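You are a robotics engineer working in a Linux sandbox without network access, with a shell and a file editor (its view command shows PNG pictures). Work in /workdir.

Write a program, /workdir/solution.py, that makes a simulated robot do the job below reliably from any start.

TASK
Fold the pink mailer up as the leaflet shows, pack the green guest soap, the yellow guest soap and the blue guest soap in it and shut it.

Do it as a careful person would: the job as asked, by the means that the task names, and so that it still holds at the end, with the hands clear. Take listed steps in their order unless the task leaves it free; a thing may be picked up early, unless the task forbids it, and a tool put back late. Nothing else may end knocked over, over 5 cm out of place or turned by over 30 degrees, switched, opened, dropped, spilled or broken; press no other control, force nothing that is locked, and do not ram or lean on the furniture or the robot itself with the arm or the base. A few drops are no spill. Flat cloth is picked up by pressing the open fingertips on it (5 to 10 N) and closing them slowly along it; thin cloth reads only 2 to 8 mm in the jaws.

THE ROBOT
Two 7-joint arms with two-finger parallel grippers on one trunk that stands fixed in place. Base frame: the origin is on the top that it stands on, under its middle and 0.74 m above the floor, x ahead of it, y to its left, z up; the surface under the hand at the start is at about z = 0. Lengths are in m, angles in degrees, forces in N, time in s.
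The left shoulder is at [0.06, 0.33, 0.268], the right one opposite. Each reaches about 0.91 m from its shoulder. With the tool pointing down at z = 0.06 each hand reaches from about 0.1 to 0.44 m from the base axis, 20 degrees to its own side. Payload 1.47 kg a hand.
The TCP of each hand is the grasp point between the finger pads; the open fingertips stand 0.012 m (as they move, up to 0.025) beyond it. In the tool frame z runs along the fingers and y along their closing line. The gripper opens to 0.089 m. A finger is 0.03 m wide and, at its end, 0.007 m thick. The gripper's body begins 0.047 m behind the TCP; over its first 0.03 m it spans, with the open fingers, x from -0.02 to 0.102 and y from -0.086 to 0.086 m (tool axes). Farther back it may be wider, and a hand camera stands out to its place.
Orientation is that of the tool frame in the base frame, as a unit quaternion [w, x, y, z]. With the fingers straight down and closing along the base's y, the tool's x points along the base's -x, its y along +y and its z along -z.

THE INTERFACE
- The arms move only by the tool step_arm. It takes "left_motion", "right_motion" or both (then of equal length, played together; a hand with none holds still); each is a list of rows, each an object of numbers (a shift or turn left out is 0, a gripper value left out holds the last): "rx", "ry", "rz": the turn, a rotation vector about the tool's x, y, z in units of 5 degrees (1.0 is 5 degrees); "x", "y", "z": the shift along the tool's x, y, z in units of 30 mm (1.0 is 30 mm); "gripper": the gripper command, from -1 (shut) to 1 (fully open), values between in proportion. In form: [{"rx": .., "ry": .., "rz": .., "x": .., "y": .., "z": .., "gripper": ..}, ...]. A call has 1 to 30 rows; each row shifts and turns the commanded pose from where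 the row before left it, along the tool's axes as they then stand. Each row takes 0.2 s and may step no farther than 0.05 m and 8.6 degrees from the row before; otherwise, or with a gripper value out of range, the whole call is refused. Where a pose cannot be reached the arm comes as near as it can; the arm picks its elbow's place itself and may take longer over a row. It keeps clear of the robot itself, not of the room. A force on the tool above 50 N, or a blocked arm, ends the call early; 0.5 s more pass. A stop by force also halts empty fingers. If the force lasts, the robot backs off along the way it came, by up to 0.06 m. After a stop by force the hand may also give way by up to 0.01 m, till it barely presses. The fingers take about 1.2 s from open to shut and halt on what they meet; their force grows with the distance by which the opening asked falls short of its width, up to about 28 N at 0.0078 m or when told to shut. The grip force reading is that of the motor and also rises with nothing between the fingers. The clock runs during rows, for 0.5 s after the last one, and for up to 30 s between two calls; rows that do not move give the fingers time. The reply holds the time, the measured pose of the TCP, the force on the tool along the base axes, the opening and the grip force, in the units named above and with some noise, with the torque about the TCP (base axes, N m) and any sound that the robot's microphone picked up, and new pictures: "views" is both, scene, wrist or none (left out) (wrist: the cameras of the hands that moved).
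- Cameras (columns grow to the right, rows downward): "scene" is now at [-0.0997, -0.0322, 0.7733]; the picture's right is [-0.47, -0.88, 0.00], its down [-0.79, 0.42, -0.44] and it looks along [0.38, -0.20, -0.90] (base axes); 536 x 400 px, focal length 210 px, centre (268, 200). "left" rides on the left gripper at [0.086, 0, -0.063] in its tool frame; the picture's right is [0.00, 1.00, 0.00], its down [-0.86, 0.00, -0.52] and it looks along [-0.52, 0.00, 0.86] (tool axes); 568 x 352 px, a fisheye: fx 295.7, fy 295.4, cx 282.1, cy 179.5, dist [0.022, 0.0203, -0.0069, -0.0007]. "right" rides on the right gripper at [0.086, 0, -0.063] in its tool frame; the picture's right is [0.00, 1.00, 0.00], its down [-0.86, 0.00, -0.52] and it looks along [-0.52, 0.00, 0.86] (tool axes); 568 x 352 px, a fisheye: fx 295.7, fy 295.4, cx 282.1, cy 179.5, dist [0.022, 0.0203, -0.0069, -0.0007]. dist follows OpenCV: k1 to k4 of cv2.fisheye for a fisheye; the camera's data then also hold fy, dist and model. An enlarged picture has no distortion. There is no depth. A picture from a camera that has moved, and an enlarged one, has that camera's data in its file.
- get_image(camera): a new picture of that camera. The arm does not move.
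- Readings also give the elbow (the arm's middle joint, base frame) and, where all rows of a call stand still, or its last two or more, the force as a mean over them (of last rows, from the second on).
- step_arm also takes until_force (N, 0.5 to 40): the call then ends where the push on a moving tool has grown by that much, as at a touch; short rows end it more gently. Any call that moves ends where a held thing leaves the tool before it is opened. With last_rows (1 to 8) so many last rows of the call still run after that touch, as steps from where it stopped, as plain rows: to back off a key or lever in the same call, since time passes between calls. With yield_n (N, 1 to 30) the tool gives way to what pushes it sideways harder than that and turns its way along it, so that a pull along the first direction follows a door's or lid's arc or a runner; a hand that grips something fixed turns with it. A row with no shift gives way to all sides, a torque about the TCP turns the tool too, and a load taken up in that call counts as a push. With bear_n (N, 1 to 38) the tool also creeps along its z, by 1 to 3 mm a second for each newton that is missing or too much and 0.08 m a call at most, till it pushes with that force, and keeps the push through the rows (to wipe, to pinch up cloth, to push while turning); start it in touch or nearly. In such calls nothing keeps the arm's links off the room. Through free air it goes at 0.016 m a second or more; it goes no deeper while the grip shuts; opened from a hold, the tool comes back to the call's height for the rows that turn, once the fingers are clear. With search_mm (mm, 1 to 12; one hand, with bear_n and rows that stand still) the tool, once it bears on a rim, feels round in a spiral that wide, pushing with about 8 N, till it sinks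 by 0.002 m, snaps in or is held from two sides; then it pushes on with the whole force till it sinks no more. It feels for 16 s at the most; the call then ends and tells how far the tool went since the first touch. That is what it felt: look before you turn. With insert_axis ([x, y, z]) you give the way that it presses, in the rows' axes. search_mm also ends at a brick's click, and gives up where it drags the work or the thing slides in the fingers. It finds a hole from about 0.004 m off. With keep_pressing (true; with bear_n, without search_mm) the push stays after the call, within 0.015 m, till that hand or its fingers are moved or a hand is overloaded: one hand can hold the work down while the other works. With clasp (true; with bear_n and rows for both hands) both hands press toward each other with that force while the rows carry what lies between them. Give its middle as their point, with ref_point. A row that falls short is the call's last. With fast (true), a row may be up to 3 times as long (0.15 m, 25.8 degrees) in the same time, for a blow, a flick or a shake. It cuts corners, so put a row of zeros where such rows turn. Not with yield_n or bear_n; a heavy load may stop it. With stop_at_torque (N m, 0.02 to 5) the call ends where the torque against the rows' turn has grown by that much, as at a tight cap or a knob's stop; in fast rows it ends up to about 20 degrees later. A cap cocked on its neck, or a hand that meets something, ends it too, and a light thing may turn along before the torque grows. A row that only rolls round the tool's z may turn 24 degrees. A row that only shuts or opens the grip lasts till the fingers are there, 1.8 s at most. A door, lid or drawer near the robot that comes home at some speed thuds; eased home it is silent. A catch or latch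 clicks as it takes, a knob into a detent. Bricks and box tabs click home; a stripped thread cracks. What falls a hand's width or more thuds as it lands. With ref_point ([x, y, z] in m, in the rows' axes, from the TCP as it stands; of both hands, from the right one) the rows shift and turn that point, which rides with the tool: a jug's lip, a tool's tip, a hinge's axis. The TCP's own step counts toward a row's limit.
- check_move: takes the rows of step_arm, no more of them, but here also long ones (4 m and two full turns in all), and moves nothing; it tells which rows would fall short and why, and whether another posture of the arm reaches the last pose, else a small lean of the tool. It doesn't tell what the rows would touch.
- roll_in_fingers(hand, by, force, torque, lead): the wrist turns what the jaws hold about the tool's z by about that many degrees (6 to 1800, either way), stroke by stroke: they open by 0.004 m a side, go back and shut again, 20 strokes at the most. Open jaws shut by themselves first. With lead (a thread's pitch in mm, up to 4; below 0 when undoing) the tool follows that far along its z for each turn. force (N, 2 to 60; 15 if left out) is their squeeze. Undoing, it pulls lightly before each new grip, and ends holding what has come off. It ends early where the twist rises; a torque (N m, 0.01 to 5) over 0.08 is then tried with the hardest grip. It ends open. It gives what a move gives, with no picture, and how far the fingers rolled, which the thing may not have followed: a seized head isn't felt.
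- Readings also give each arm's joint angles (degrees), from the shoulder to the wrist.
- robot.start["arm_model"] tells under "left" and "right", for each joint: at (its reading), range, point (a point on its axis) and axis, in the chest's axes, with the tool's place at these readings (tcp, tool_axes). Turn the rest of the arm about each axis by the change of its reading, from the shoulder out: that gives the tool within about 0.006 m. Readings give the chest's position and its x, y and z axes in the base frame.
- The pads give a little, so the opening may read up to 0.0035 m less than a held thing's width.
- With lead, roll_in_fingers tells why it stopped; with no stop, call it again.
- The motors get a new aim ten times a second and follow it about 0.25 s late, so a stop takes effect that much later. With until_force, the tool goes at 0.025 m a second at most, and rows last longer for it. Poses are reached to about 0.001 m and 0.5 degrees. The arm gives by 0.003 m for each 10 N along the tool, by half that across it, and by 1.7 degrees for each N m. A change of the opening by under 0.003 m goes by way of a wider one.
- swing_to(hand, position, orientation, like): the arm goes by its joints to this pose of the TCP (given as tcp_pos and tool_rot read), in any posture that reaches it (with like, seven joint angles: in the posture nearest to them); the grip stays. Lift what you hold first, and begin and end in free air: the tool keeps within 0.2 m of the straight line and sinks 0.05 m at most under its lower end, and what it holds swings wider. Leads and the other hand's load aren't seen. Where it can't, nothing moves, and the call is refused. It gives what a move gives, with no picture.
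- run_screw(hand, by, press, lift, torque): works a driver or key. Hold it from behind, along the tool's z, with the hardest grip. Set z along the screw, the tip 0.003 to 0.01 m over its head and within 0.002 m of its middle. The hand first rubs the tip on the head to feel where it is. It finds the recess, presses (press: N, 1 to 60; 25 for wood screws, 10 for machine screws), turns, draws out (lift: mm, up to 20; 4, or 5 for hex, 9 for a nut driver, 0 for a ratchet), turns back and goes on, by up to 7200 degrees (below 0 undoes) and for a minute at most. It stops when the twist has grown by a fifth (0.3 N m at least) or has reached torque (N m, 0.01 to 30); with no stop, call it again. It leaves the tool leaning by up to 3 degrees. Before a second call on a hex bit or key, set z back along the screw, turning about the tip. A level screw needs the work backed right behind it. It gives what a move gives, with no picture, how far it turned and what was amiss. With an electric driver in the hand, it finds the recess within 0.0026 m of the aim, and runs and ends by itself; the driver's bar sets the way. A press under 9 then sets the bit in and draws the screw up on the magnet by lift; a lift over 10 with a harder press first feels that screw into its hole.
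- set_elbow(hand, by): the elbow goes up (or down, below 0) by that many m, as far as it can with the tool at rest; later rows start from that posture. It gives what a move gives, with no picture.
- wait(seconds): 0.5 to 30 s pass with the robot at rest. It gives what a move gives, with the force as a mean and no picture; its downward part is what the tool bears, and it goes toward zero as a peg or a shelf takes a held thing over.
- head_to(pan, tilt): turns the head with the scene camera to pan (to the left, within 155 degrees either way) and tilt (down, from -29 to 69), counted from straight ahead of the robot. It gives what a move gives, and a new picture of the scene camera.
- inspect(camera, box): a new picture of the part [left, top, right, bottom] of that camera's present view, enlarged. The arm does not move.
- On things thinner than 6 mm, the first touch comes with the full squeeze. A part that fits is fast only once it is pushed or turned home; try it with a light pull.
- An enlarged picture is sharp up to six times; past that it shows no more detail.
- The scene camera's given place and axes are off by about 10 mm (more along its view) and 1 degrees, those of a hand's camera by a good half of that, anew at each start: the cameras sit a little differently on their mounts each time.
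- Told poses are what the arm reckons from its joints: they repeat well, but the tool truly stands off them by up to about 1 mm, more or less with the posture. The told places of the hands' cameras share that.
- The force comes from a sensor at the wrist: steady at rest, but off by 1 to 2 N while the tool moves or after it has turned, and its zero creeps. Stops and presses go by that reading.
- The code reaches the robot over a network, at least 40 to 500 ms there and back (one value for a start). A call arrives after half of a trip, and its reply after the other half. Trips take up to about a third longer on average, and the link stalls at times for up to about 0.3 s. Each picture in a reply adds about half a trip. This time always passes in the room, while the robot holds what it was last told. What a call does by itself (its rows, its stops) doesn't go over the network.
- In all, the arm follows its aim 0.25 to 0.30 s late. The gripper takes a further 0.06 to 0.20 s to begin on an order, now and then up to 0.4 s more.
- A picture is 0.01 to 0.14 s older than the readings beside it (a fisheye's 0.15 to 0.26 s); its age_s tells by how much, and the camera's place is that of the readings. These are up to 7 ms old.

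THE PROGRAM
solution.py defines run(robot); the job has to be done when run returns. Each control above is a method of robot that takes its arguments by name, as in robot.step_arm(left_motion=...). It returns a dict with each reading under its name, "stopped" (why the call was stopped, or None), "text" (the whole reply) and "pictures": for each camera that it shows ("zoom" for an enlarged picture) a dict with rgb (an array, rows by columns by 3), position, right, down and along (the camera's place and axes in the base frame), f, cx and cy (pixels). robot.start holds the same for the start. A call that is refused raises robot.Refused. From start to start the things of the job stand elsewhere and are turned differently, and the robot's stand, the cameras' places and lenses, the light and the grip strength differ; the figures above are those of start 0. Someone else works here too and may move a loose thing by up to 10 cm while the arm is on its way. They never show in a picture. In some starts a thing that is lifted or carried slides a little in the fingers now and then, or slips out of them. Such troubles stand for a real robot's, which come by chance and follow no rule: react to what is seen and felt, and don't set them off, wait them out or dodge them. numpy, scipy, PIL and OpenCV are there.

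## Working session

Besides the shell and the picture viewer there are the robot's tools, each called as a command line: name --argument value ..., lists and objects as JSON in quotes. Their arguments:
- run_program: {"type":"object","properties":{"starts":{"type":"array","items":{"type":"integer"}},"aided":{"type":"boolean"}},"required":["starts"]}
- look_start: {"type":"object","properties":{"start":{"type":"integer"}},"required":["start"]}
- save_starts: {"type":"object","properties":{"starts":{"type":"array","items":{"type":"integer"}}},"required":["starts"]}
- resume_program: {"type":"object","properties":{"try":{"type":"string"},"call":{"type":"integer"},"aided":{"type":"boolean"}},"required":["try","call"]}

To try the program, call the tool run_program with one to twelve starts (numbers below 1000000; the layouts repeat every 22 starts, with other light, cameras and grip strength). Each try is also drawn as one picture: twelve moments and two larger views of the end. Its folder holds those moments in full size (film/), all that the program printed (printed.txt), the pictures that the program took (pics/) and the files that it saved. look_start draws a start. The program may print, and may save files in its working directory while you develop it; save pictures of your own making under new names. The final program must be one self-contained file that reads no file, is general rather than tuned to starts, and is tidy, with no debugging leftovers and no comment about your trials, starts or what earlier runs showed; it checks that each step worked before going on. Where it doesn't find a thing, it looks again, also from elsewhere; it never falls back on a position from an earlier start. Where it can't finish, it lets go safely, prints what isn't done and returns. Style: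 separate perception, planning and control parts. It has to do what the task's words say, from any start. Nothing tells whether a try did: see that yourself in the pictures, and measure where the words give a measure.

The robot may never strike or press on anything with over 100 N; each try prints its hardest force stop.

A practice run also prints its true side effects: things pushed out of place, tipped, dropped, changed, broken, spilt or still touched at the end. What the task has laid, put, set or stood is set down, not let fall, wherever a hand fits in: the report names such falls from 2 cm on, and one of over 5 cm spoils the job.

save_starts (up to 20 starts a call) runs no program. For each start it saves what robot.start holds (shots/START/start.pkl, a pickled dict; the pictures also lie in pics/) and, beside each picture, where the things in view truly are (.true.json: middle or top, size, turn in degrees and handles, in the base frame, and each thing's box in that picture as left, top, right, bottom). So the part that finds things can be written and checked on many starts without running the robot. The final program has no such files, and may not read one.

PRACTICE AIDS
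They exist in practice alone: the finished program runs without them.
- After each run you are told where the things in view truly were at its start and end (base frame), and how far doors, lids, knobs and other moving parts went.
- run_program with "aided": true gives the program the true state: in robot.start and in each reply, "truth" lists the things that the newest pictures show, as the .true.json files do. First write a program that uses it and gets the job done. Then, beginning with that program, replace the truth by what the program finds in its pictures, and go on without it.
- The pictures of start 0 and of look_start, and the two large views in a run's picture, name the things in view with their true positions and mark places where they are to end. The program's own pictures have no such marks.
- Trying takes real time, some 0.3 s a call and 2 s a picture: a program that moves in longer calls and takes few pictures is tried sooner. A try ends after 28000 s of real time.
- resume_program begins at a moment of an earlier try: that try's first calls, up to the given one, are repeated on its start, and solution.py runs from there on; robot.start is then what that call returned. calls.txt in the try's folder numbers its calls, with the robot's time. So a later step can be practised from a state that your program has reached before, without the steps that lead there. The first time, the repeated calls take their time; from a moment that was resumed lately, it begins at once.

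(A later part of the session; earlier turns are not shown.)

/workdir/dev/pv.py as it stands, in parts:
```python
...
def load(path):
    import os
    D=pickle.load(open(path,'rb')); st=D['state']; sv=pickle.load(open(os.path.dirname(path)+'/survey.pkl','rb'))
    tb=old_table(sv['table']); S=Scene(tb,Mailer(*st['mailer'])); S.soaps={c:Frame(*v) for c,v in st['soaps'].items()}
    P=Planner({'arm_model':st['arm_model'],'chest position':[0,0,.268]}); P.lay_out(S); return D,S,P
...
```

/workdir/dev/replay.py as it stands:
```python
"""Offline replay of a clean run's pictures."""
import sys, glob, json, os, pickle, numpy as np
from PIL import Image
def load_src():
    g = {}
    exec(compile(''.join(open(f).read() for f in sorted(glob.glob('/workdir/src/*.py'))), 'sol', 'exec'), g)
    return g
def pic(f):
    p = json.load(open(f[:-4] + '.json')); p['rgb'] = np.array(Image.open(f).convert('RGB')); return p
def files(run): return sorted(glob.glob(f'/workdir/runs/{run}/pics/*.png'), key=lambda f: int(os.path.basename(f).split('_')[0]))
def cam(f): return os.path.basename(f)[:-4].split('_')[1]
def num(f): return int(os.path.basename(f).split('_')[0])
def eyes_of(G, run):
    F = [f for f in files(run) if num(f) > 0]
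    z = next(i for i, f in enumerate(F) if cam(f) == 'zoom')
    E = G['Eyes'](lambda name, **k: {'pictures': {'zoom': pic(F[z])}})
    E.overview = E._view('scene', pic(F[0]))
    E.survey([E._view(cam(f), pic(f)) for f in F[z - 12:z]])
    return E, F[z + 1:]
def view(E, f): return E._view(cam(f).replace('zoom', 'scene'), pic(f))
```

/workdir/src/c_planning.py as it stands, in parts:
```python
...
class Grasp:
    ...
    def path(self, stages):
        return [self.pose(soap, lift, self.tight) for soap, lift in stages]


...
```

```bash
cd /workdir && sed -n 1,30p src/c_planning.py && sed -n 340,680p src/c_planning.py
```

```text
# ======================================================================================================
# Planning: the strokes that fold the card, where to work, and how the arms get there
# ======================================================================================================
# Card springs back by about two fifths of a fold, so each crease is bent well past where it is to stay.

CRUISE = 250                                # height of the fingertips between jobs, above the standing lid
AHEAD = Frame(0, 0, -90)                    # the mailer is worked on with its lid away from the robot
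LOOKOUT = (240, 305, 330, 90, 12, -5)
STANDBY = (365, 330, 330, 90, 0, -5)
OUTLOOKS = ((330, 300, 330, 90, -20, 0), (130, 260, 290, 10, 0, 0), (200, 310, 250, 250, 12, 10), LOOKOUT)
SWIVELS = np.arange(-30, 61, 5)             # the leans of the elbow to choose from
BERTH = 10                                  # the robot keeps its hands this much farther from its bases
UPRIGHT = 90.8                              # slope of the lid while a side is folded
SLOTS, SLOT_Y = (55, 0, -55), 4             # where the soaps lie in the box
LEANS, STEEP_LEANS = (0, 15, -15, 22, -22, 30, -30), (38, -38, -46, -54, -62)
SKEWS = (0, 15, -15, 33, -33)               # a soap in a tight spot is taken with the hand leaning and askew
LOW_LIFT, HIGH_LIFT = 28, 70                # a soap is carried over the table and over the box's wall

# Spots on opposite edges where a finger of the left hand and one of the right can take the flat blank between them:
# X, Y and the bearing of the push.
CLASPS = ([((-X, Y, 0), (X, Y, 180)) for X, Y in ((87.5, 223), (135.7, 165), (147, 77), (147, -77))]
          + [((front, -104.5, 90), (end, 250, 270)) for front, end in ((80, 55), (-30, 55), (30, -55), (-80, -55))])
CLASPS = np.array(CLASPS + [spots[::-1] for spots in CLASPS])
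BLANK_MIDDLE = np.array([0, 52])
BLANK_CORNERS = np.array([(side * X, Y, 0) for side in NAME for X, Y in (
    (50, -104), (123, -101), (147, -88), (214, -47), (217, 0), (214, 47), (147, 88), (136, 182), (82, 244), (30, 250))])




class Grasp:
    """One hand's hold on a soap: `quarter` turns from along it, and a lean toward the hand's camera.

    Fingers that come down with a skew turn the soap square to themselves as they shut.
    """

    def __init__(self, side, quarter, lean, skew):
        self.kind = self.side, self.quarter, self.lean, self.skew = side, quarter, lean, skew
        self.width = SOAP_SIZE[1 - quarter % 2]
        self.span = self.width * cos(skew) + SOAP_SIZE[quarter % 2] * abs(sin(skew))
        self.open, self.tight = min(WIDE, self.span + 21), self.width - 8

    def squared(self, soap):
        return Frame(*soap.xy, soap.yaw + self.skew)

    def pose(self, soap, lift, gap):
        along = Frame(*soap.xy, soap.yaw + 90 * self.quarter)
        ahead = np.sign(self.lean) * np.interp(abs(self.lean), [15, 45], [8, -4])
        return along.pose(RIGHT, ahead, 0, lift + 9 + BLADE * abs(sin(self.lean)), TO_END, self.lean, gap=gap)

    def approach(self, soap):
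        """The open hand comes straight down, but beside its arm's base it comes in under the shoulder from outside."""
        pose = self.pose(self.squared(soap), 0, self.open)
        outward = pose[:2] - BASE[self.side]
        aside = outward * np.clip(135 / np.linalg.norm(outward) - 1, 0, 0.13)
        return [shifted(pose, aside, 60), shifted(pose, 0.6 * aside, 30), pose]

    def path(self, stages):
        return [self.pose(soap, lift, self.tight) for soap, lift in stages]


class Planner:
    """Chooses places, grasps and postures that keep the arms clear of the room and of the things."""

    def __init__(self, start):
        self.arms = {side: Arm(start["arm_model"][NAME[side]], np.array(start["chest position"])) for side in NAME}
        self.low, self.high = np.array([-260.0, -425]), np.array([590.0, 425])
        self.scene, self.lead, self.stations, self.failures, self.standing_by = None, LEFT, {}, [], {}
        for side, arm in self.arms.items():
            points = arm.forward(self.best_posture(side, [AHEAD.pose(side, *STANDBY)])[1][None])[0][0]
            self.standing_by[side] = np.linspace(points[:-1], points[1:], 8).reshape(-1, 3)

    def lay_out(self, scene):
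        """Sets where the mailer lies for each stage. The lead hand is the one with more of the table beside it."""
        table, self.scene = scene.table, scene
        self.low[1], self.high[1] = min(-440, table.low[1] - 38), max(440, table.high[1] + 38)
        self.lead = LEFT if table.high[1] > -table.low[1] else RIGHT
        aside, edge = -self.lead, table.high[0]
        flat = min(100, table.free_ahead(-5 * aside, 45) - 298, table.free_ahead(10 * aside, 90) - 260)
        if edge < flat + 265:
            flat = max(flat, edge - 175)
        self.stations["flat"] = Frame(flat, 10 * aside, AHEAD.yaw)
        for name, x, y, from_edge, lane, half_width, from_things in (
                ("lid", 205, 100, 70, 100, 120, 188), ("front", 255, 15, 40, 15, 120, 95),
                (-self.lead, 275, 90, 32, -75, 45, 104), (self.lead, 275, -55, 25, 110, 45, 104),
                ("shut", 275, 130, 25, 130, 110, 80)):
            x = min(x, edge - from_edge, table.free_ahead(lane * aside, half_width) - from_things)
            self.stations[name] = Frame(x, y * aside, AHEAD.yaw)

    def leeway(self, side, joints):
        """How far postures are from the mast, the other arm, where walls may stand and what the joints allow."""
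        arm = self.arms[side]
        points, axes, _ = arm.forward(joints)
        (*_, upper, elbow, wrist, _, hand, _), axes = points.swapaxes(0, 1), axes.swapaxes(0, 1)
        links = np.array([upper, elbow + 50 * axes[3], elbow - 50 * axes[3], *np.linspace(elbow, wrist, 5)[1:-1],
                          wrist + 30 * axes[5], wrist - 30 * axes[5], hand])[..., :2]
        room = [(links - self.low).min(2), (self.high - links).min(2), np.linalg.norm(links, axis=2) - 15,
                215 - side * links[..., 1]]
        return np.minimum(np.min(room, (0, 1)) - 50, 4 * arm.play(joints))

    def way_in(self, side, pose):
        """From a gate on the arm's own side, where it can swing freely, round its base to above a pose."""
        base = BASE[side]
        radius, heading = np.linalg.norm(pose[:2] - base), bearing(pose[:2] - base)
        twist, gate = wrap(pose[3] - heading), 10 * side
        stages = np.linspace([280, gate, CRUISE, gate + np.clip(twist, -140, 140), 0, 0, pose[6]],
                             [radius, heading, max(CRUISE, pose[2]), heading + twist, *pose[4:]],
                             2 + int(abs(gate - heading) / 12))
        return [np.array([*(base + spin(heading)[:, 0] * radius), *rest]) for radius, heading, *rest in stages]

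    def rehearse(self, side, path):
        """The best posture at the gate for the way in, along a path and out again."""
        trip = self.way_in(side, path[0]) + path + self.way_in(side, path[-1])[::-1]
        return self.best_posture(side, sampled(trip, 45, 15))

    def best_posture(self, side, poses):
        """The least leeway on the way through some poses, and the posture at the first that leaves most of it."""
        arm = self.arms[side]
        first, reached = arm.postures(poses[0], SWIVELS)
        joints, least = first.copy(), np.where(reached, 30.0, -100)
        for pose in poses:
            going = least > -40
            if going.any():
                joints[going], reached = arm.follow(joints[going], pose)
                least[going] = np.where(reached, np.minimum(least[going], self.leeway(side, joints[going])), -100)
        least[1:] = np.minimum(least[1:], least[:-1] + 5)           # a swing may end a little short of its swivel
        best = np.argmax(least - 0.1 * abs(SWIVELS - 20))
        return least[best], first[best]

    def is_free(self, side, path, margin=4):
        points = np.vstack([hand_points(pose) for pose in sampled(self.way_in(side, path[0]) + path, 40, 20)])
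        room = min(self.scene.room_around(points, BERTH).min(), self.scene.to_soaps(points).min())
        return room > margin and self.rehearse(side, path)[0] > 0

    def turning_places(self):
        """Places in the middle of the table by way of which the flat blank can be turned round."""
        x = min(self.scene.table.high[0] - 75, 250)
        return [Frame(*([x - back, y] - spin(yaw) @ BLANK_MIDDLE), yaw)
                for back in (0, 40, 80) for y in (0, -70, 70) for yaw in range(0, 360, 10)]

    def likely_clasps(self, start, goal):
        """The clasps that, by a rough test, have room all the way from one place to another."""
        scene, table = self.scene, self.scene.table
        stages = [start.toward(goal, part) for part in np.linspace(0, 1, 7)]
        corners = np.array([stage.placed(BLANK_CORNERS) for stage in stages])
        room = np.minimum(table.at(table.to_thing, corners), scene.to_soaps(corners)).min(1)
        if room.min() < min(10, room[0] - 1):
            return []
        tips = np.stack([stage.placed(CLASPS * [1, 1, 0]) for stage in stages], 2)
        arms = tips[..., :2] - POSTS[1:, None]
        reach, across = np.linalg.norm(arms, axis=-1), (tips[:, 0] - tips[:, 1])[:, None]
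        apart = (arms[..., 0] * across[..., 1] - arms[..., 1] * across[..., 0]) / reach
        beyond = (arms * across[..., :2]).sum(-1) / reach * [[-1], [1]]
        good = ((reach > 105) & (reach < 580) & (arms[..., 0] > 0.15 * reach) & (np.maximum(apart, beyond) > 110)
                & (scene.room_around(tips + [0, 0, 80]) > 30))
        return CLASPS[good.all((1, 2))]

    def leans(self, side, spot, stages):
        """The leans at which a finger at that spot keeps its wrist off the arm's base and spares the table's edge."""
        for lean in (0, 12, -12, 22, -22, 32, -32):
            path = [edge_finger(spot, 90, lean, stage, 8) for stage in stages]
            if (all(np.linalg.norm(drawn_back(pose, 300)[:2] - BASE[side]) > 240 for pose in path)
                    and self.scene.table.spares_edge(path)):
                yield lean

    def clasping_fingers(self, spots, stages):
        """A finger of each hand that can stay at its spot on the blank's edge through those stages, or None."""
        leans, fingers = [list(self.leans(side, spot, stages)) for side, spot in zip(NAME, spots)], {}
        for side, spot, choice in zip(NAME, spots, leans if all(leans) else ()):
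            for lean, camera in itertools.product(choice, (90 * side, -90 * side)):
                fingers[side] = functools.partial(edge_finger, spot, camera, lean)
                if self.is_free(side, finger_path(fingers[side], stages)):
                    break
            else:
                return None
        return fingers or None

    def next_slide(self, station):
        """The stages and the two fingers of the first in the shortest series of slides to a station."""
        mailer, count = self.scene.mailer, itertools.count()
        if lid_chord(mailer.folds) > 8:
            return slide(mailer, mailer, station), {side: functools.partial(tuck_finger, side) for side in NAME}

        def slides_from(start, cost, first):
            for goal in unreached:
                if abs(wrap(goal.yaw - start.yaw)) < 85:
                    left = (goal is not station) * (0.5 + goal.off(station, 400) / 400)
                    heapq.heappush(queue, (cost + left, next(count), cost + 1, start, goal, first))

        queue, unreached = [], [station, *self.turning_places()]
        slides_from(mailer, 0, None)
        while queue:
            *_, cost, start, goal, first = heapq.heappop(queue)
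            for spots in self.likely_clasps(start, goal) if goal in unreached else ():
                stages = slide(mailer, start, goal)
                fingers = self.clasping_fingers(spots, stages)
                if fingers:
                    if goal is station:
                        return first or (stages, fingers)
                    unreached.remove(goal)
                    slides_from(goal, cost, first or (stages, fingers))
                    break
        raise Trouble("there is no room to slide the blank")

    def in_the_way(self, soap, margin=25):
        """Whether a soap lies where the unfolded mailer will be or pass."""
        mailer, points = self.scene.mailer, soap.placed(block_points((-35, 35), (-22.5, 22.5), (0, 0)))
        places = [self.stations[name] for name in ("lid", "front", LEFT, RIGHT)]
        if abs(wrap(mailer.yaw - AHEAD.yaw)) > 85:
            places += self.turning_places()[:36:2]
        if lid_slope(mailer.folds) < 30:
            places += slide(mailer, mailer, self.stations["flat"])
        return Mailer(0, 0, 0).distance(np.vstack([place.local(points) for place in places])).min() < margin

    def _passes(self, colour, grasp, stages, gap):
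        """Whether hand and soap keep clear through the stages, each a place of the soap and its lift."""
        scene = self.scene
        hand = np.vstack([hand_points(grasp.pose(soap, lift, gap)) for soap, lift in stages])
        load = [soap.placed(block_points((-35, 35), (-22.5, 22.5), (lift, lift + 20))) for soap, lift in stages if lift > 9]
        points = np.vstack([hand, *load])
        near = points[(np.linalg.norm(points[:, :2] - scene.mailer.xy, axis=1) < 280) & (points[:, 2] < 210)]
        snug = (near[:, 2] <= 20) | scene.mailer.contains(stages[0][0])
        return (min(scene.room_around(points).min(), scene.room_around(hand, BERTH).min()) > 8
                and scene.to_soaps(points, colour).min() > 2
                and (scene.mailer.distance(near) > np.where(snug, 2.5, 11)).all())

    def nearer_side(self, place):
        return min(NAME, key=lambda side: np.linalg.norm(place.xy - BASE[side]))

    def can_carry(self, side, path, margin):
        """Whether an arm has that much leeway on a path, and passes the other arm as it stands by."""
        trip = self.way_in(side, path[0]) + path
        hand = np.array([drawn_back(pose, distance)[:3] for pose in trip for distance in (70, 170, 270)])
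        apart = np.linalg.norm(hand[:, None] - self.standing_by[-side], axis=2).min()
        return (apart > 212 or side * path[0][1] < 0) and self.rehearse(side, path)[0] > margin

    def grasps(self, colour, soap, quarters, leans, skews=(0,)):
        """The grasps that have room at a soap, the plainest first; one that has failed there gets one more chance, last."""
        sides = [self.nearer_side(soap)] + [-self.nearer_side(soap)] * (abs(soap.xy[1]) < 260).item()
        failed = [kind for place, kind in self.failures if soap.off(place, 0) < 15]
        choices = [Grasp(*kind) for kind in itertools.product(sides, quarters, leans, skews) if failed.count(kind) < 2]
        choices.sort(key=lambda grasp: (grasp.kind in failed, sides.index(grasp.side),
                                        abs(grasp.lean) + 2 * abs(grasp.skew), grasp.width))
        for grasp in (grasp for grasp in choices if grasp.span + 9 < WIDE):
            for grasp.open in (grasp.open, grasp.span + 9):
                if self._passes(colour, grasp, [(grasp.squared(soap), lift) for lift in (0, 9)], grasp.open):
                    if self.can_carry(grasp.side, [grasp.pose(grasp.squared(soap), 0, grasp.open)], 4):
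                        yield grasp
                    break

    def route(self, colour, grasp, ending):
        """A short, low and clear way for a soap round the arm's base and on through the stages of `ending`, or None."""
        soap, base = grasp.squared(self.scene.soaps[colour]), BASE[grasp.side]

        def polar(place, lift):
            heading = bearing(place.xy - base)
            return np.array([np.linalg.norm(place.xy - base), heading, wrap(place.yaw + 90 * grasp.quarter - heading), lift])

        def stage(node):
            radius, heading, twist, lift = origin + cell * node
            return Frame(*(base + spin(heading)[:, 0] * radius), heading + twist - 90 * grasp.quarter), lift

        def is_clear(node):
            return self._passes(colour, grasp, [stage(node)], grasp.width)

        origin, cell = polar(soap, LOW_LIFT), np.array([20, 4, 15, HIGH_LIFT - LOW_LIFT])
        goal, steps = np.round((polar(*ending[0]) - origin) / cell), np.array(list(itertools.product((-1, 0, 1), repeat=4)))
        queue, seen = [(0, 0, [(0, 0, 0, 0)])], set()
        while queue and len(seen) < 1500:
            _, cost, nodes = heapq.heappop(queue)
            last = nodes[-1]
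            if last in seen or cost and is_clear(last) and not is_clear(np.mean(nodes[-2:], 0)):
                continue
            seen.add(last)
            if cost and not is_clear(last):
                continue
            if (last == goal).all():
                path = grasp.path([(soap, 0), (soap, LOW_LIFT), *map(stage, nodes[1:-1]), *ending])
                return path if self.can_carry(grasp.side, path, 0) else None
            for node in last + steps[last[3] + steps[:, 3] >= 0]:
                spent = cost + np.linalg.norm(node - last) + 0.3 * node[3] ** 2
                heapq.heappush(queue, (spent + 3 * np.linalg.norm(node - goal), spent, nodes + [tuple(node)]))
        return None

    def free_slot(self, colour):
        """The slot for a soap: one that those which follow it from its side need not be carried over."""
        mailer, others = self.scene.mailer, dict(self.scene.soaps)
        side = self.nearer_side(others.pop(colour))
        taken = [mailer.local(soap.xy)[0] for soap in others.values() if mailer.contains(soap)]
        following = sum(self.nearer_side(soap) == side for soap in others.values() if not mailer.contains(soap))
        wanted = side * SLOTS[following]
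        return max(SLOTS, key=lambda X: (min([abs(X - other) for other in taken] + [45]), -abs(X - wanted)))

    def packing(self, colour):
        """A grasp, a path and a free place in the box to which they take a soap, or None."""
        mailer, soap, slot = self.scene.mailer, self.scene.soaps[colour], self.free_slot(colour)
        for grasp in self.grasps(colour, soap, (0, 2), (15,), SKEWS[:3] if mailer.contains(soap) else [0]):
            ending = [(Frame(*mailer.point(X, Y)[:2], mailer.yaw - 90 - 90 * grasp.quarter), lift)
                      for X, Y, lift in ((140 * grasp.side, -20, HIGH_LIFT), (slot, -10, HIGH_LIFT),
                                         (slot, SLOT_Y - 2, HIGH_LIFT), (slot, SLOT_Y, 3))]
            start, goal = grasp.squared(soap), ending[-1][0]
            path = (grasp.path([(start, 3), (start, LOW_LIFT), (goal, LOW_LIFT), (goal, 3)]) if mailer.contains(soap)
                    else self.route(colour, grasp, ending))
            if path:
                return grasp, path, goal
        return None

    def tipping(self, colour, grasp):
        """The path on which shut fingers, held as for a grasp, push a soap off its edge onto a free spot."""
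        soap, table = self.scene.soaps[colour], self.scene.table
        for way in sorted((1, -1), key=lambda way: -table.at(table.open, soap.point(0, 33 * way))):
            start, end, goal = (Frame(*soap.point(0, Y * way)[:2], soap.yaw) for Y in (-36, 12, 33))
            path = [grasp.pose(place, lift, 0) for place, lift in ((start, 55), (start, 24), (end, 30))]
            if (table.at(table.inset, goal.xy) > 25 and self.can_carry(grasp.side, path, 0)
                    and self._passes(colour, grasp, [(start, 9), (goal, 10)], 0)):
                return path
        raise Blocked(f"there is no room to lay the {colour} soap flat")

    def is_handy(self, colour, spot):
        """Whether a soap at that spot lies off the card and is easy to take."""
        off_card = self.scene.mailer.distance(spot.point(0, 0)[None]) > 45
        return off_card and any(self.grasps(colour, spot, range(4), LEANS[:3]))

    def is_parked(self, colour, spot):
        """Whether a soap at that spot is out of the mailer's way and can be packed from there."""
        outward = abs(wrap(spot.yaw - bearing(spot.xy - BASE[self.nearer_side(spot)]))) < 91
        return not self.in_the_way(spot, 37) and any(self.grasps(colour, spot, [0 if outward else 2], [15]))

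    def spots(self, colour, grasp, is_wanted):
        """Free spots of the wanted kind where a grasp can leave a soap, the nearest first."""
        scene, table, soap, base = self.scene, self.scene.table, grasp.squared(self.scene.soaps[colour]), BASE[grasp.side]
        spots = [(Frame(*(base + spin(heading)[:, 0] * radius), heading + twist), twist)
                 for radius in (180, 210, 250, 290, 330, 370) for heading in range(-100, 101, 5)
                 for twist in range(-180, 180, 45 if radius > 240 else 180)]
        spots.sort(key=lambda entry: entry[0].off(soap, 100) if is_wanted == self.is_handy
                   else entry[0].off(soap, 10) + 120 * abs(sin(entry[1])))
        for spot, _ in spots:
            if (table.at(table.inset, spot.xy) > 42 and table.at(table.to_thing, spot.xy) > 65
                    and spot.off(soap, 35) > 30 and scene.to_soaps(spot.point(0, 0), colour) > 50
                    and np.linalg.norm(drawn_back(grasp.pose(spot, 0, 0), 250)[:2] - base) > 235
                    and self._passes(colour, grasp, [(spot, 0)], grasp.span + 12) and is_wanted(colour, spot)
                    and self.can_carry(grasp.side, [grasp.pose(spot, 0, grasp.open)], 4)):
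                yield spot

    def parking(self, colour):
        """A grasp, a path and a spot to set a soap aside, or to get it out of a tight place first; else None."""
        soap = self.scene.soaps[colour]
        tasks = [(self.is_parked, LEANS, [0]), (self.is_parked if self.is_handy(colour, soap) else self.is_handy,
                                                LEANS + STEEP_LEANS, SKEWS)]
        for is_wanted, leans, skews in tasks:
            for grasp in self.grasps(colour, soap, range(4), leans, skews):
                for spot in itertools.islice(self.spots(colour, grasp, is_wanted), 0, 15, 3):
                    path = self.route(colour, grasp, [(spot, LOW_LIFT), (spot, 0)])
                    if path:
                        return grasp, path, spot
        return None
```

```bash
cd /workdir && grep -n "def " src/e_job.py && sed -n '/def clear_soaps\|def hover/,/def shut/p' src/e_job.py | head -260; cat runs/126_start82/printed.txt; cat runs/126_start83/printed.txt
```

```text
11:def succeeds(action, *arguments):
21:    def __init__(self, robot):
29:    def scene(self):
33:    def mailer(self):
37:    def folds(self):
40:    def run(self):
51:    def fold_long_walls(self, side):
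58:    def fold_side(self, side):
67:    def pack(self):
83:    def shut(self, side):
92:    def step(self, name, done, action, *arguments, at=None, first=None, tries=4):
104:    def prepare(self, name):
118:    def attempt(self, action, *arguments):
127:    def expect(self, folds=(), place=None):
133:    def hover(self, side, path):
143:    def reach(self, side, path):
148:    def land(self, side, path):
155:    def withdraw(self, outlook):
166:    def swing_to(self, side, outlook):
171:    def survey(self):
184:    def clasp(self, station):
201:        def follow(mailers, clear, lift, pace, aside=0):
216:    def carry(self, station):
220:        def grips(side, mailers, gap, above=0):
235:    def hold_down(self, side, path, hold, force, brace=(0, 0)):
241:    def hold_for_side(self, side, path):
250:    def raise_lid(self, side):
260:    def push_lid(self, side, path, seconds):
266:    def stand_lid(self, side):
270:    def fold_back(self, side):
274:    def lift_front(self, side):
283:    def fold_front(self, side):
292:    def fold_ears(self, side):
301:    def lift_side(self, side):
311:    def set_lid_upright(self, side):
319:    def trim_lid(self, side, slope):
325:    def lock_side(self, side):
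352:    def unpacked(self):
357:    def loose_soaps(self, is_meant):
360:    def park_one(self, colours):
364:    def pack_one(self, colours):
370:    def move_one(self, colours, purposes):
380:    def seek_soaps(self):
386:    def move_soap(self, colour, grasp, path, goal):
394:    def grasp_soap(self, colour, grasp, path):
408:    def lay_flat(self, colour, grasp):
413:    def carry_soap(self, grasp, path):
431:    def fold_wing(self, side):
441:    def hold_by_rim(self, side, path):
448:    def bend_tuck(self, side):
449:        def grip(tuck, gap=0, above=0):
462:    def fold_tuck(self, side):
468:    def fold_lid(self, side):
474:    def tuck_in(self, side):
480:    def press_lid(self, side):
491:def run(robot):
    def hover(self, side, path):
        """Brings a hand to above the start of a path, in a posture that suits all of it."""
        leeway, joints = self.planner.rehearse(side, path)
        if leeway < -10:
            raise Blocked("the arm has no room for that")
        gate, *way_in = self.planner.way_in(side, path[0])
        self.hands.swing(side, gate, joints)
        self.at_work.append(side)
        self.hands.move({side: way_in})

    def reach(self, side, path):
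        if side not in self.at_work:
            self.hover(side, path)
        self.hands.go({side: at_height(path[0], max(10, path[0][2]))})

    def land(self, side, path):
        """Comes down on the mailer at the start of a path, after a last glance from just above it."""
        self.reach(side, [shifted(path[0], z=45)] + path)
        self.eyes.confirm(NAME[-side])
        self.hands.move({side: path[0]}, 12)
        self.hands.settle(side)

    def withdraw(self, outlook):
        """Lifts the hands off, takes them out in the reverse order of their coming, and swings them to an outlook."""
        hands = self.hands
        hands.rise(hands.busy)
        while self.at_work:
            hands.rise(self.at_work[-1])
            side = self.at_work.pop()
            hands.move({side: self.planner.way_in(side, hands.aim[side])[::-1]})
        for side in NAME:
            self.swing_to(side, outlook)

    def swing_to(self, side, outlook):
        pose = AHEAD.pose(side, *outlook)
        if not np.array_equal(pose, self.hands.aim[side]):
            self.hands.swing(side, pose, self.planner.best_posture(side, [pose])[1])

    def survey(self):
        self.eyes.turn_head()
        for side in NAME:
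            self.hands.rise(side, LOOKOUT[2])
        views = []
        for outlook in OUTLOOKS:
            self.withdraw(outlook)
            views += self.eyes.all_views()
        self.eyes.survey(views)
        self.planner.lay_out(self.scene)

    # ------------------------------------------------------------------ moving the mailer

    def clasp(self, station):
        """Takes the blank between one finger of each hand and slides it toward a station.

        Fingertips have to bear on the table to meet the thin edge. One that would dig in waits for the card to come
        to it, and on a way where one would, both lift the blank a little.
        """
        hands, (stages, fingers) = self.hands, self.planner.next_slide(station)
        starts, ends = ({side: finger(stages[k], 6) for side, finger in fingers.items()} for k in (0, -1))
        for side in sorted(NAME, key=lambda side: starts[side][0] + side * starts[side][1]):
            self.hover(side, finger_path(fingers[side], stages))
        hands.go({side: [drawn_back(pose, 150), drawn_back(pose, 50)] for side, pose in starts.items()})
        self.eyes.confirm(NAME[LEFT])
        hands.go({side: shifted(pose, z=10) for side, pose in starts.items()})
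        heights = {side: pose[2] for side, pose in starts.items()}
        if max(heights.values()) < 9:
            heights = {side: max(z, heights[side] - 0.6) for side, z in hands.touch(starts).items()}

        def follow(mailers, clear, lift, pace, aside=0):
            hands.move({side: [at_height(finger(mailer, clear + side * aside), heights[side] + lift) for mailer in mailers]
                        for side, finger in fingers.items()}, pace)

        risk, waiting = max((dig_risk(side, [starts[side], finger(stages[0], 0)]), side) for side, finger in fingers.items())
        digs = any(dig_risk(side, [finger(stage, 0) for stage in stages]) > 0 for side, finger in fingers.items())
        lift = 2.5 if digs else -1.2
        self.expect(place=stages[-1])
        follow(stages[:1], 6, -1.2, 3)
        follow(stages[:1], -1.7, -1.2, 3, 7.7 * waiting * (risk > 0))
        follow(stages[:1], -1.7, lift, 1, 7.7 * waiting * (risk > 0))
        follow(stages[1:], -1.7, lift, 8)
        follow(stages[-1:], 6, 3, 3)
        hands.move({side: drawn_back(pose, 150) for side, pose in ends.items()})

    def carry(self, station):
        """Slides the mailer by a finished side wall, or by the standing tuck while there is none."""
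        hands, stages = self.hands, slide(self.mailer, self.mailer, station)

        def grips(side, mailers, gap, above=0):
            return [side_grip(mailer, side, 99.7, 30 + above, gap) if self.latched
                    else tuck_grip(mailer, side, 0, gap, above) for mailer in mailers]

        side = max(self.latched or NAME, key=lambda side: self.planner.rehearse(side, grips(side, stages, 36))[0])
        self.land(side, grips(side, stages[:1], 36, 30) + grips(side, stages, 36))
        hands.move({side: grips(side, stages[:1], 36)}, 12)
        hands.pinch(side, 14)
        self.expect(place=station)
        hands.move({side: grips(side, stages, 0, 1.5) + grips(side, stages[-1:], 0)}, 6)
        hands.grip(side, 30)
        hands.move({side: grips(side, stages[-1:], 30, 45)})

    # ------------------------------------------------------------------ folding

    def hold_down(self, side, path, hold, force, brace=(0, 0)):
        """The other hand presses the card to the table; this one goes to the start of its path."""
        self.land(-side, [hold])
        self.hands.press(-side, force, brace)
        self.reach(side, path)

    def hold_for_side(self, side, path):
        """Holds the box by its far side wall once that stands, and by its bottom until then."""
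        if -side in self.latched:
            self.land(-side, [side_grip(self.mailer, -side, 99.7, 18, 30)])
            self.hands.pinch(-side, 14)
            self.reach(side, path)
        else:
            self.hold_down(side, path, side_grip(self.mailer, -side, 76, 12, WIDE), 20)

    def raise_lid(self, side):
        mailer = self.mailer
        path = [lid_finger(mailer, side, 0, 202.5, 0)] + raise_lid(mailer, side)
        self.hold_down(side, path, mailer.pose(-side, 75, -35, 12, 20, gap=WIDE), 19)
        self.expect({"back": 36, "lid": 8})
        if lid_chord(self.folds) < 4:
            self.hands.bear(side, mailer.way(0, -1), 5.5)
            self.hands.move({side: loosen_lid(mailer, side, self.hands.aim[side])})
        self.hands.move({side: path[1:]})

    def push_lid(self, side, path, seconds):
        self.hold_down(side, path, self.mailer.pose(-side, 200, 10, 12, TO_FRONT), 25)
        self.hands.move({side: path}, 10)
        self.hands.wait(seconds)
        self.hands.move({side: [pose for pose in path[::-1] if self.mailer.local(pose[:3])[1] < 130]})

    def stand_lid(self, side):
        self.expect({"back": 69, "lid": 9})
        self.push_lid(side, stand_lid(self.mailer, side, 134), 3)

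    def fold_back(self, side):
        self.expect({"back": 87, **{("back ear", end): -12 for end in NAME}})
        self.push_lid(side, overfold_back(self.mailer, side), 30)

    def lift_front(self, side):
        edge = front_edge(self.mailer, side)
        path = [edge.pose(0, -5)] + edge.pry(4, 3.5, 55)
        self.hover(side, path)                  # the holding arm will bar the way there
        self.hold_down(side, path, self.mailer.pose(-side, -74, 12, 12, 20), 32)
        self.expect({"front": 24})
        push = self.hands.bear(side, -edge.out[:2], 9)
        self.hands.move({side: edge.pry(push, 3.5, 55) + edge.follow((45, 35, 25), (0, -3, -8))})

    def fold_front(self, side):
        mailer = self.mailer
        path = fold_front(mailer, side, 149)
        self.hold_down(side, path, mailer.pose(-side, 45, 16, 12, TO_FRONT, back=-6, gap=WIDE), 30, mailer.way(0, -5))
        self.expect({"front": 87, **{("front ear", end): -12 for end in NAME}})
        self.hands.move({side: path})
        self.hands.wait(30)
        self.hands.move({side: leave_front(mailer, side, 149)})

    def fold_ears(self, side):
        strokes = fold_back_ear(self.mailer, side), fold_front_ear(self.mailer, side)
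        self.hold_for_side(side, [pose for stroke in strokes for path in stroke for pose in path])
        self.expect({("back ear", side): 95, ("front ear", side): 95})
        for way_in, way_out in strokes:
            self.hands.move({side: way_in})
            self.hands.wait(5)
            self.hands.move({side: way_out})

    def lift_side(self, side):
        edge, rest = side_edge(self.mailer, side), side_chord(self.folds, side)
        start = [edge.pose(0, -5)] if rest < 7 else edge.follow([rest], -12) + edge.follow(sweep(rest, 60, 4), 2.5)
        upright = edge.follow([*sweep(65, 95, 5), *sweep(85, 45, 10)], 1) + [edge.pose(44, -15, -1, 8, 0)]
        self.hold_for_side(side, start + edge.pry(3, 0, 60) + upright)
        self.expect({("outer", side): 46})
        if rest < 7:
            start = edge.pry(self.hands.bear(side, -edge.out[:2], 6), 0, 60)
        self.hands.move({side: start + upright})

    def set_lid_upright(self, side):
        """The ears lie low only if the back wall stands upright, but the wing of a lid beyond that bars the side flap."""
        slope = UPRIGHT
        for _ in range(2):
            if abs(lid_chord(self.folds) - UPRIGHT) > 1.3:
                self.attempt(self.trim_lid, side, slope)
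                slope += np.clip(0.7 * (UPRIGHT - lid_chord(self.folds)), -5, 8)

    def trim_lid(self, side, slope):
        path = trim_lid(self.mailer, side, slope)
        self.hold_for_side(side, path)
        self.expect({"back": self.folds["back"] + UPRIGHT - lid_chord(self.folds)})
        self.hands.move({side: path})

    def lock_side(self, side):
        """Nudges the front wall upright, rolls the side over the ears and clicks its tab home."""
        mailer, hands, curl = self.mailer, self.hands, side_curl(self.folds, side)
        front = fold_front(mailer, side, 91) + leave_front(mailer, side, 91)
        roll = (roll_curled_side if curl > 80 else roll_side)(mailer, side)
        path = front + [at_height(front[-1], 130), at_height(roll[0], 130)] + roll
        self.hold_for_side(side, path + pinch_side(mailer, side))
        self.expect({("outer", side): 90, ("top", side): 90, ("inner", side): 90,
                     ("front ear", side): 90, ("back ear", side): 90})
        hands.heard = ""
        hands.move({side: path})
        hands.move({side: pinch_side(mailer, side)}, 2.5)
        hands.wait(1)
        if 11 < hands.gap(side) < 26:
            hands.move({side: pinch_side_low(mailer, side)}, 1.5)
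        if not 5 < hands.gap(side) < 14:
            raise Trouble("the side did not roll down")
        hands.move({side: [side_grip(mailer, side, 100, z, 3) for z in (-2, 3.5)]}, 1)
        hands.grip(side, 25)
        hands.move({side: side_grip(mailer, side, 99.7, 70, 25)})
        hands.grip(side, 0)
        hands.move({side: [side_grip(mailer, side, 98, z, 0) for z in (62, 51.5, 62)]}, 1.5)
        if "click" in hands.heard or curl > 165:    # a side that was down already may have clicked before
            self.latched.add(side)

    # ------------------------------------------------------------------ the soaps

    def unpacked(self):
        packed = [colour for colour, soap in self.scene.soaps.items()
                  if any(np.linalg.norm(self.mailer.local(soap.xy) - place) < 13 for place in self.filled)]
        return [colour for colour in SOAPS if colour not in packed]

    def loose_soaps(self, is_meant):
        return [colour for colour, soap in self.scene.soaps.items() if colour in self.unpacked() and is_meant(soap)]

    def park_one(self, colours):
        if not self.move_one(colours, [self.planner.parking]):
            raise Trouble("no soap can be set aside")

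    def pack_one(self, colours):
        """A soap that has fallen into the box is set down anew too, unless the fingers have no room for that."""
        moved = self.move_one(colours, [self.planner.packing, self.planner.parking])
        soaps = map(self.scene.soaps.get, [moved] if moved else colours)
        self.filled += [self.mailer.local(soap.xy) for soap in soaps if self.mailer.contains(soap)]

    def move_one(self, colours, purposes):
        """Moves the first soap for which there is a plan, and tells which that was."""
        for purpose, colour in itertools.product(purposes, colours):
            plan = purpose(colour)
            if plan:
                self.move_soap(colour, *plan)
                return colour
        self.planner.failures.clear()           # with nothing else left, the grasps that failed may be tried again
        return None

    def seek_soaps(self):
        for outlook in OUTLOOKS:
            self.withdraw(outlook)
            self.eyes.find_soaps(self.eyes.all_views())
        self.eyes.find_soaps(self.eyes.all_views(), ON_EDGE)

    def move_soap(self, colour, grasp, path, goal):
        try:
            self.carry_soap(grasp, [self.grasp_soap(colour, grasp, path), *path[1:]])
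        except Blocked:
            self.planner.failures.append((self.scene.soaps[colour], grasp.kind))
            raise
        self.scene.soaps[colour] = goal
Not done, nor anything after it: packing the soaps: green.
pack one: the arm has no room for that
pack one: the arm has no room for that
The mailer is folded, packed and shut.
```

```bash
cd /workdir && sed -n 40,132p src/e_job.py && sed -n 392,432p src/e_job.py; cat > /tmp/q82.py <<'E'
import sys,time; sys.path.insert(0,'dev')
from replay import *
np.set_printoptions(suppress=True, precision=1, linewidth=200)
G=load_src(); globals().update({k:v for k,v in G.items() if k[0]!='_' and k not in('view','run')})
import inspect
print(open('src/b_perception.py').read().split('class Scene')[1].split('\nclass ')[0][:2500])
for n in (617,640,663):
    t,s,m=pickle.load(open(f'/tmp/s82_{n}.pkl','rb')); print(s,m[:3])
E
python3 /tmp/q82.py
```

```text
    def run(self):
        self.step("finding the mailer", lambda: self.scene, self.survey)
        lead = self.planner.lead
        self.fold_long_walls(lead)
        for side in (-lead, lead):
            self.fold_side(side)
        self.pack()
        self.shut(lead)

    # ------------------------------------------------------------------ the order of work

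    def fold_long_walls(self, side):
        self.step("raising the lid", lambda: lid_slope(self.folds) > 33, self.raise_lid, -side, at="flat")
        self.step("standing the lid", lambda: lid_slope(self.folds) > 68, self.stand_lid, side, at="lid")
        self.step("lifting the front wall", lambda: self.folds["front"] > 16, self.lift_front, side, at="front", tries=6)
        self.step("folding the front wall", lambda: self.folds["front"] > 82, self.fold_front, side, at="front")
        self.step("folding the back wall", lambda: self.folds["back"] > 82, self.fold_back, side, at=-side)

    def fold_side(self, side):
        name = NAME[side]
        self.step(f"folding the {name} ears", lambda: min(self.folds["front ear", side], self.folds["back ear", side]) > 65,
                  self.fold_ears, side, at=side)
        self.step(f"lifting the {name} side", lambda: side_chord(self.folds, side) > 36, self.lift_side, side,
                  at=side, first=self.set_lid_upright, tries=5)
        self.step(f"locking the {name} side", lambda: side in self.latched, self.lock_side, side,
                  at=side, first=self.set_lid_upright)

    def pack(self):
        planner = self.planner
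        for _ in range(5 * len(SOAPS)):
            fallen = self.loose_soaps(self.mailer.contains)
            sides = [side for side in NAME if self.loose_soaps(lambda soap: planner.nearer_side(soap) == side)]
            if fallen:
                self.attempt(self.pack_one, fallen)
            elif sides:
                side = min(sides, key=lambda side: self.mailer.off(planner.stations[side]))
                self.prepare(side)
                self.attempt(self.pack_one, self.loose_soaps(lambda soap: planner.nearer_side(soap) == side))
            elif self.unpacked():
                self.attempt(self.seek_soaps)
        if self.unpacked():
            raise Unfinished("packing the soaps: " + ", ".join(self.unpacked()))

    def shut(self, side):
        for wing in (side, -side):
            self.step(f"folding the {NAME[wing]} wing", lambda: self.folds["wing", wing] > 86, self.fold_wing, wing, at=wing)
        self.step("bending the tuck", lambda: self.folds["tuck"] > 17, self.bend_tuck, side, at="shut")
        self.step("folding the tuck", lambda: self.folds["tuck"] > 40, self.fold_tuck, side)
        self.step("folding the lid", lambda: lid_slope(self.folds) > 115, self.fold_lid, side)
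        self.step("tucking in", lambda: lid_slope(self.folds) > 155, self.tuck_in, side)
        self.step("shutting the lid", lambda: self.pressed and lid_slope(self.folds) > 177, self.press_lid, side)

    def step(self, name, done, action, *arguments, at=None, first=None, tries=4):
        """Repeats an action, with the mailer at its station, until a look shows that it has worked."""
        for _ in range(tries):
            if not done() and at:
                self.prepare(at)
            if not done() and first:
                first(*arguments)
            if not done():
                self.attempt(action, *arguments)
        if not done():
            raise Unfinished(name)

    def prepare(self, name):
        """Clears the soaps out of the way and brings the mailer to a station."""
        station = self.planner.stations[name]
        for _ in range(24 if name == "flat" else 7):
            stray = [colour for colour, soap in self.scene.soaps.items()
                     if len(self.latched) < 2 and self.planner.in_the_way(soap)]
            if stray:
                self.attempt(self.park_one, stray)
            elif self.mailer.off(station) < (7 if name == "flat" else 14):
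                return
            else:
                self.attempt(self.carry if lid_slope(self.folds) > 62 else self.clasp, station)
        raise Unfinished("bringing the mailer to where it can be folded")

    def attempt(self, action, *arguments):
        """Carries an action out as far as it goes, clears the view and looks at what came of it."""
        self.expected = None
        succeeds(action, *arguments)
        for outlook in (LOOKOUT, *OUTLOOKS[::-1]):
            if succeeds(self.withdraw, outlook) and (not self.scene or self.eyes.look(self.expected or self.mailer)):
                return
        raise Unfinished("finding the mailer again")

    def expect(self, folds=(), place=None):
        """Tells the next look what the action under way should come to."""
        self.expected = self.mailer.moved(place or self.mailer).folded(folds)

    # ------------------------------------------------------------------ getting about

        self.scene.soaps[colour] = goal

    def grasp_soap(self, colour, grasp, path):
        hands, side = self.hands, grasp.side
        if side * path[0][1] > 0:
            self.swing_to(-side, STANDBY)
        self.reach(side, grasp.approach(self.scene.soaps[colour]) + path)
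        soap, stance = self.eyes.confirm_soap(NAME[side], colour)
        if stance is ON_EDGE:
            self.lay_flat(colour, grasp)
            raise Trouble(f"the {colour} soap stood on its edge")
        hands.move({side: grasp.approach(soap)[1:]}, 12)
        hands.grip(side, grasp.tight)
        hands.wait(1)
        return hands.aim[side]

    def lay_flat(self, colour, grasp):
        path = self.planner.tipping(colour, grasp)
        self.hands.grip(grasp.side, 0)
        self.hands.move({grasp.side: path}, 5)

    def carry_soap(self, grasp, path):
        """Sets the soap down at the end of the path, or back at its start if the way turns out to be barred."""
        hands, side = self.hands, grasp.side
        try:
            hands.set_down(side, path, grasp.span)
        except Trouble:
            if hands.holds(side, grasp.span):
                reached = np.argmin([np.linalg.norm(pose[:3] - hands.aim[side][:3]) for pose in path[1:]])
                hands.set_down(side, path[reached + 1::-1], grasp.span)
            raise
        finally:
            loose = min(WIDE, max(hands.gap(side) + 2, grasp.width) + 5)
            hands.grip(side, loose)
            hands.wait(1)
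        hands.move({side: with_gap(path[-2], loose)}, 10)

    # ------------------------------------------------------------------ shutting

    def fold_wing(self, side):
        way_in, way_out = fold_wing(self.mailer, side)
:
    """All that is known of the things: the table's map, the mailer and the soaps by colour."""

    def __init__(self, table, mailer):
        self.table, self.mailer, self.soaps = table, mailer, {}

    def set_mailer(self, mailer):
        """The soaps that are in the mailer have come along with it."""
        before, self.mailer = self.mailer, mailer
        for soap in filter(before.contains, self.soaps.values()):
            soap.xy, soap.yaw = mailer.placed(before.local(soap.xy)), soap.yaw + mailer.yaw - before.yaw

    def room_around(self, points, berth=0):
        """How near each point comes to the mast, the arms' bases and the strange things on the table."""
        x, y, z = np.moveaxis(points, -1, 0)
        mast, base = np.hypot(x, y), np.hypot(x - POSTS[1, 0], abs(y) - POSTS[1, 1])
        table = self.table
        return np.min([mast - 18, np.maximum(mast - 51, z - 80),
                       np.max([abs(x - 30) - 55, abs(y) - 25, abs(z - 90) - 12], 0),
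                       base - 66 - berth, np.maximum(base - 115, abs(z - 270) - 80),
                       np.maximum(table.at(table.to_thing, points), (z - table.at(table.height, points)) / 2)], 0)

    def to_soaps(self, points, but=None):
        others = [soap_distance(soap, points) for colour, soap in self.soaps.items() if colour != but]
        return np.min(others + [np.full(points.shape[:-1], 1000)], 0)


{'g': [302, 394, 196], 'y': [279, -91, 179], 'b': [278, -148, 0]} (np.float64(274.240778160946), np.float64(-91.12744855540772), -90.21880386848947)
{'g': [302, 393, 15], 'y': [279, -91, -1], 'b': [278, -148, 0]} (np.float64(274.2162512131057), np.float64(-91.11740853872583), -90.21365377587851)
{'g': [304, 394, 16], 'y': [279, -91, -1], 'b': [278, -148, 179]} (np.float64(274.1643586277862), np.float64(-90.99224628707748), -90.23121053801648)
```

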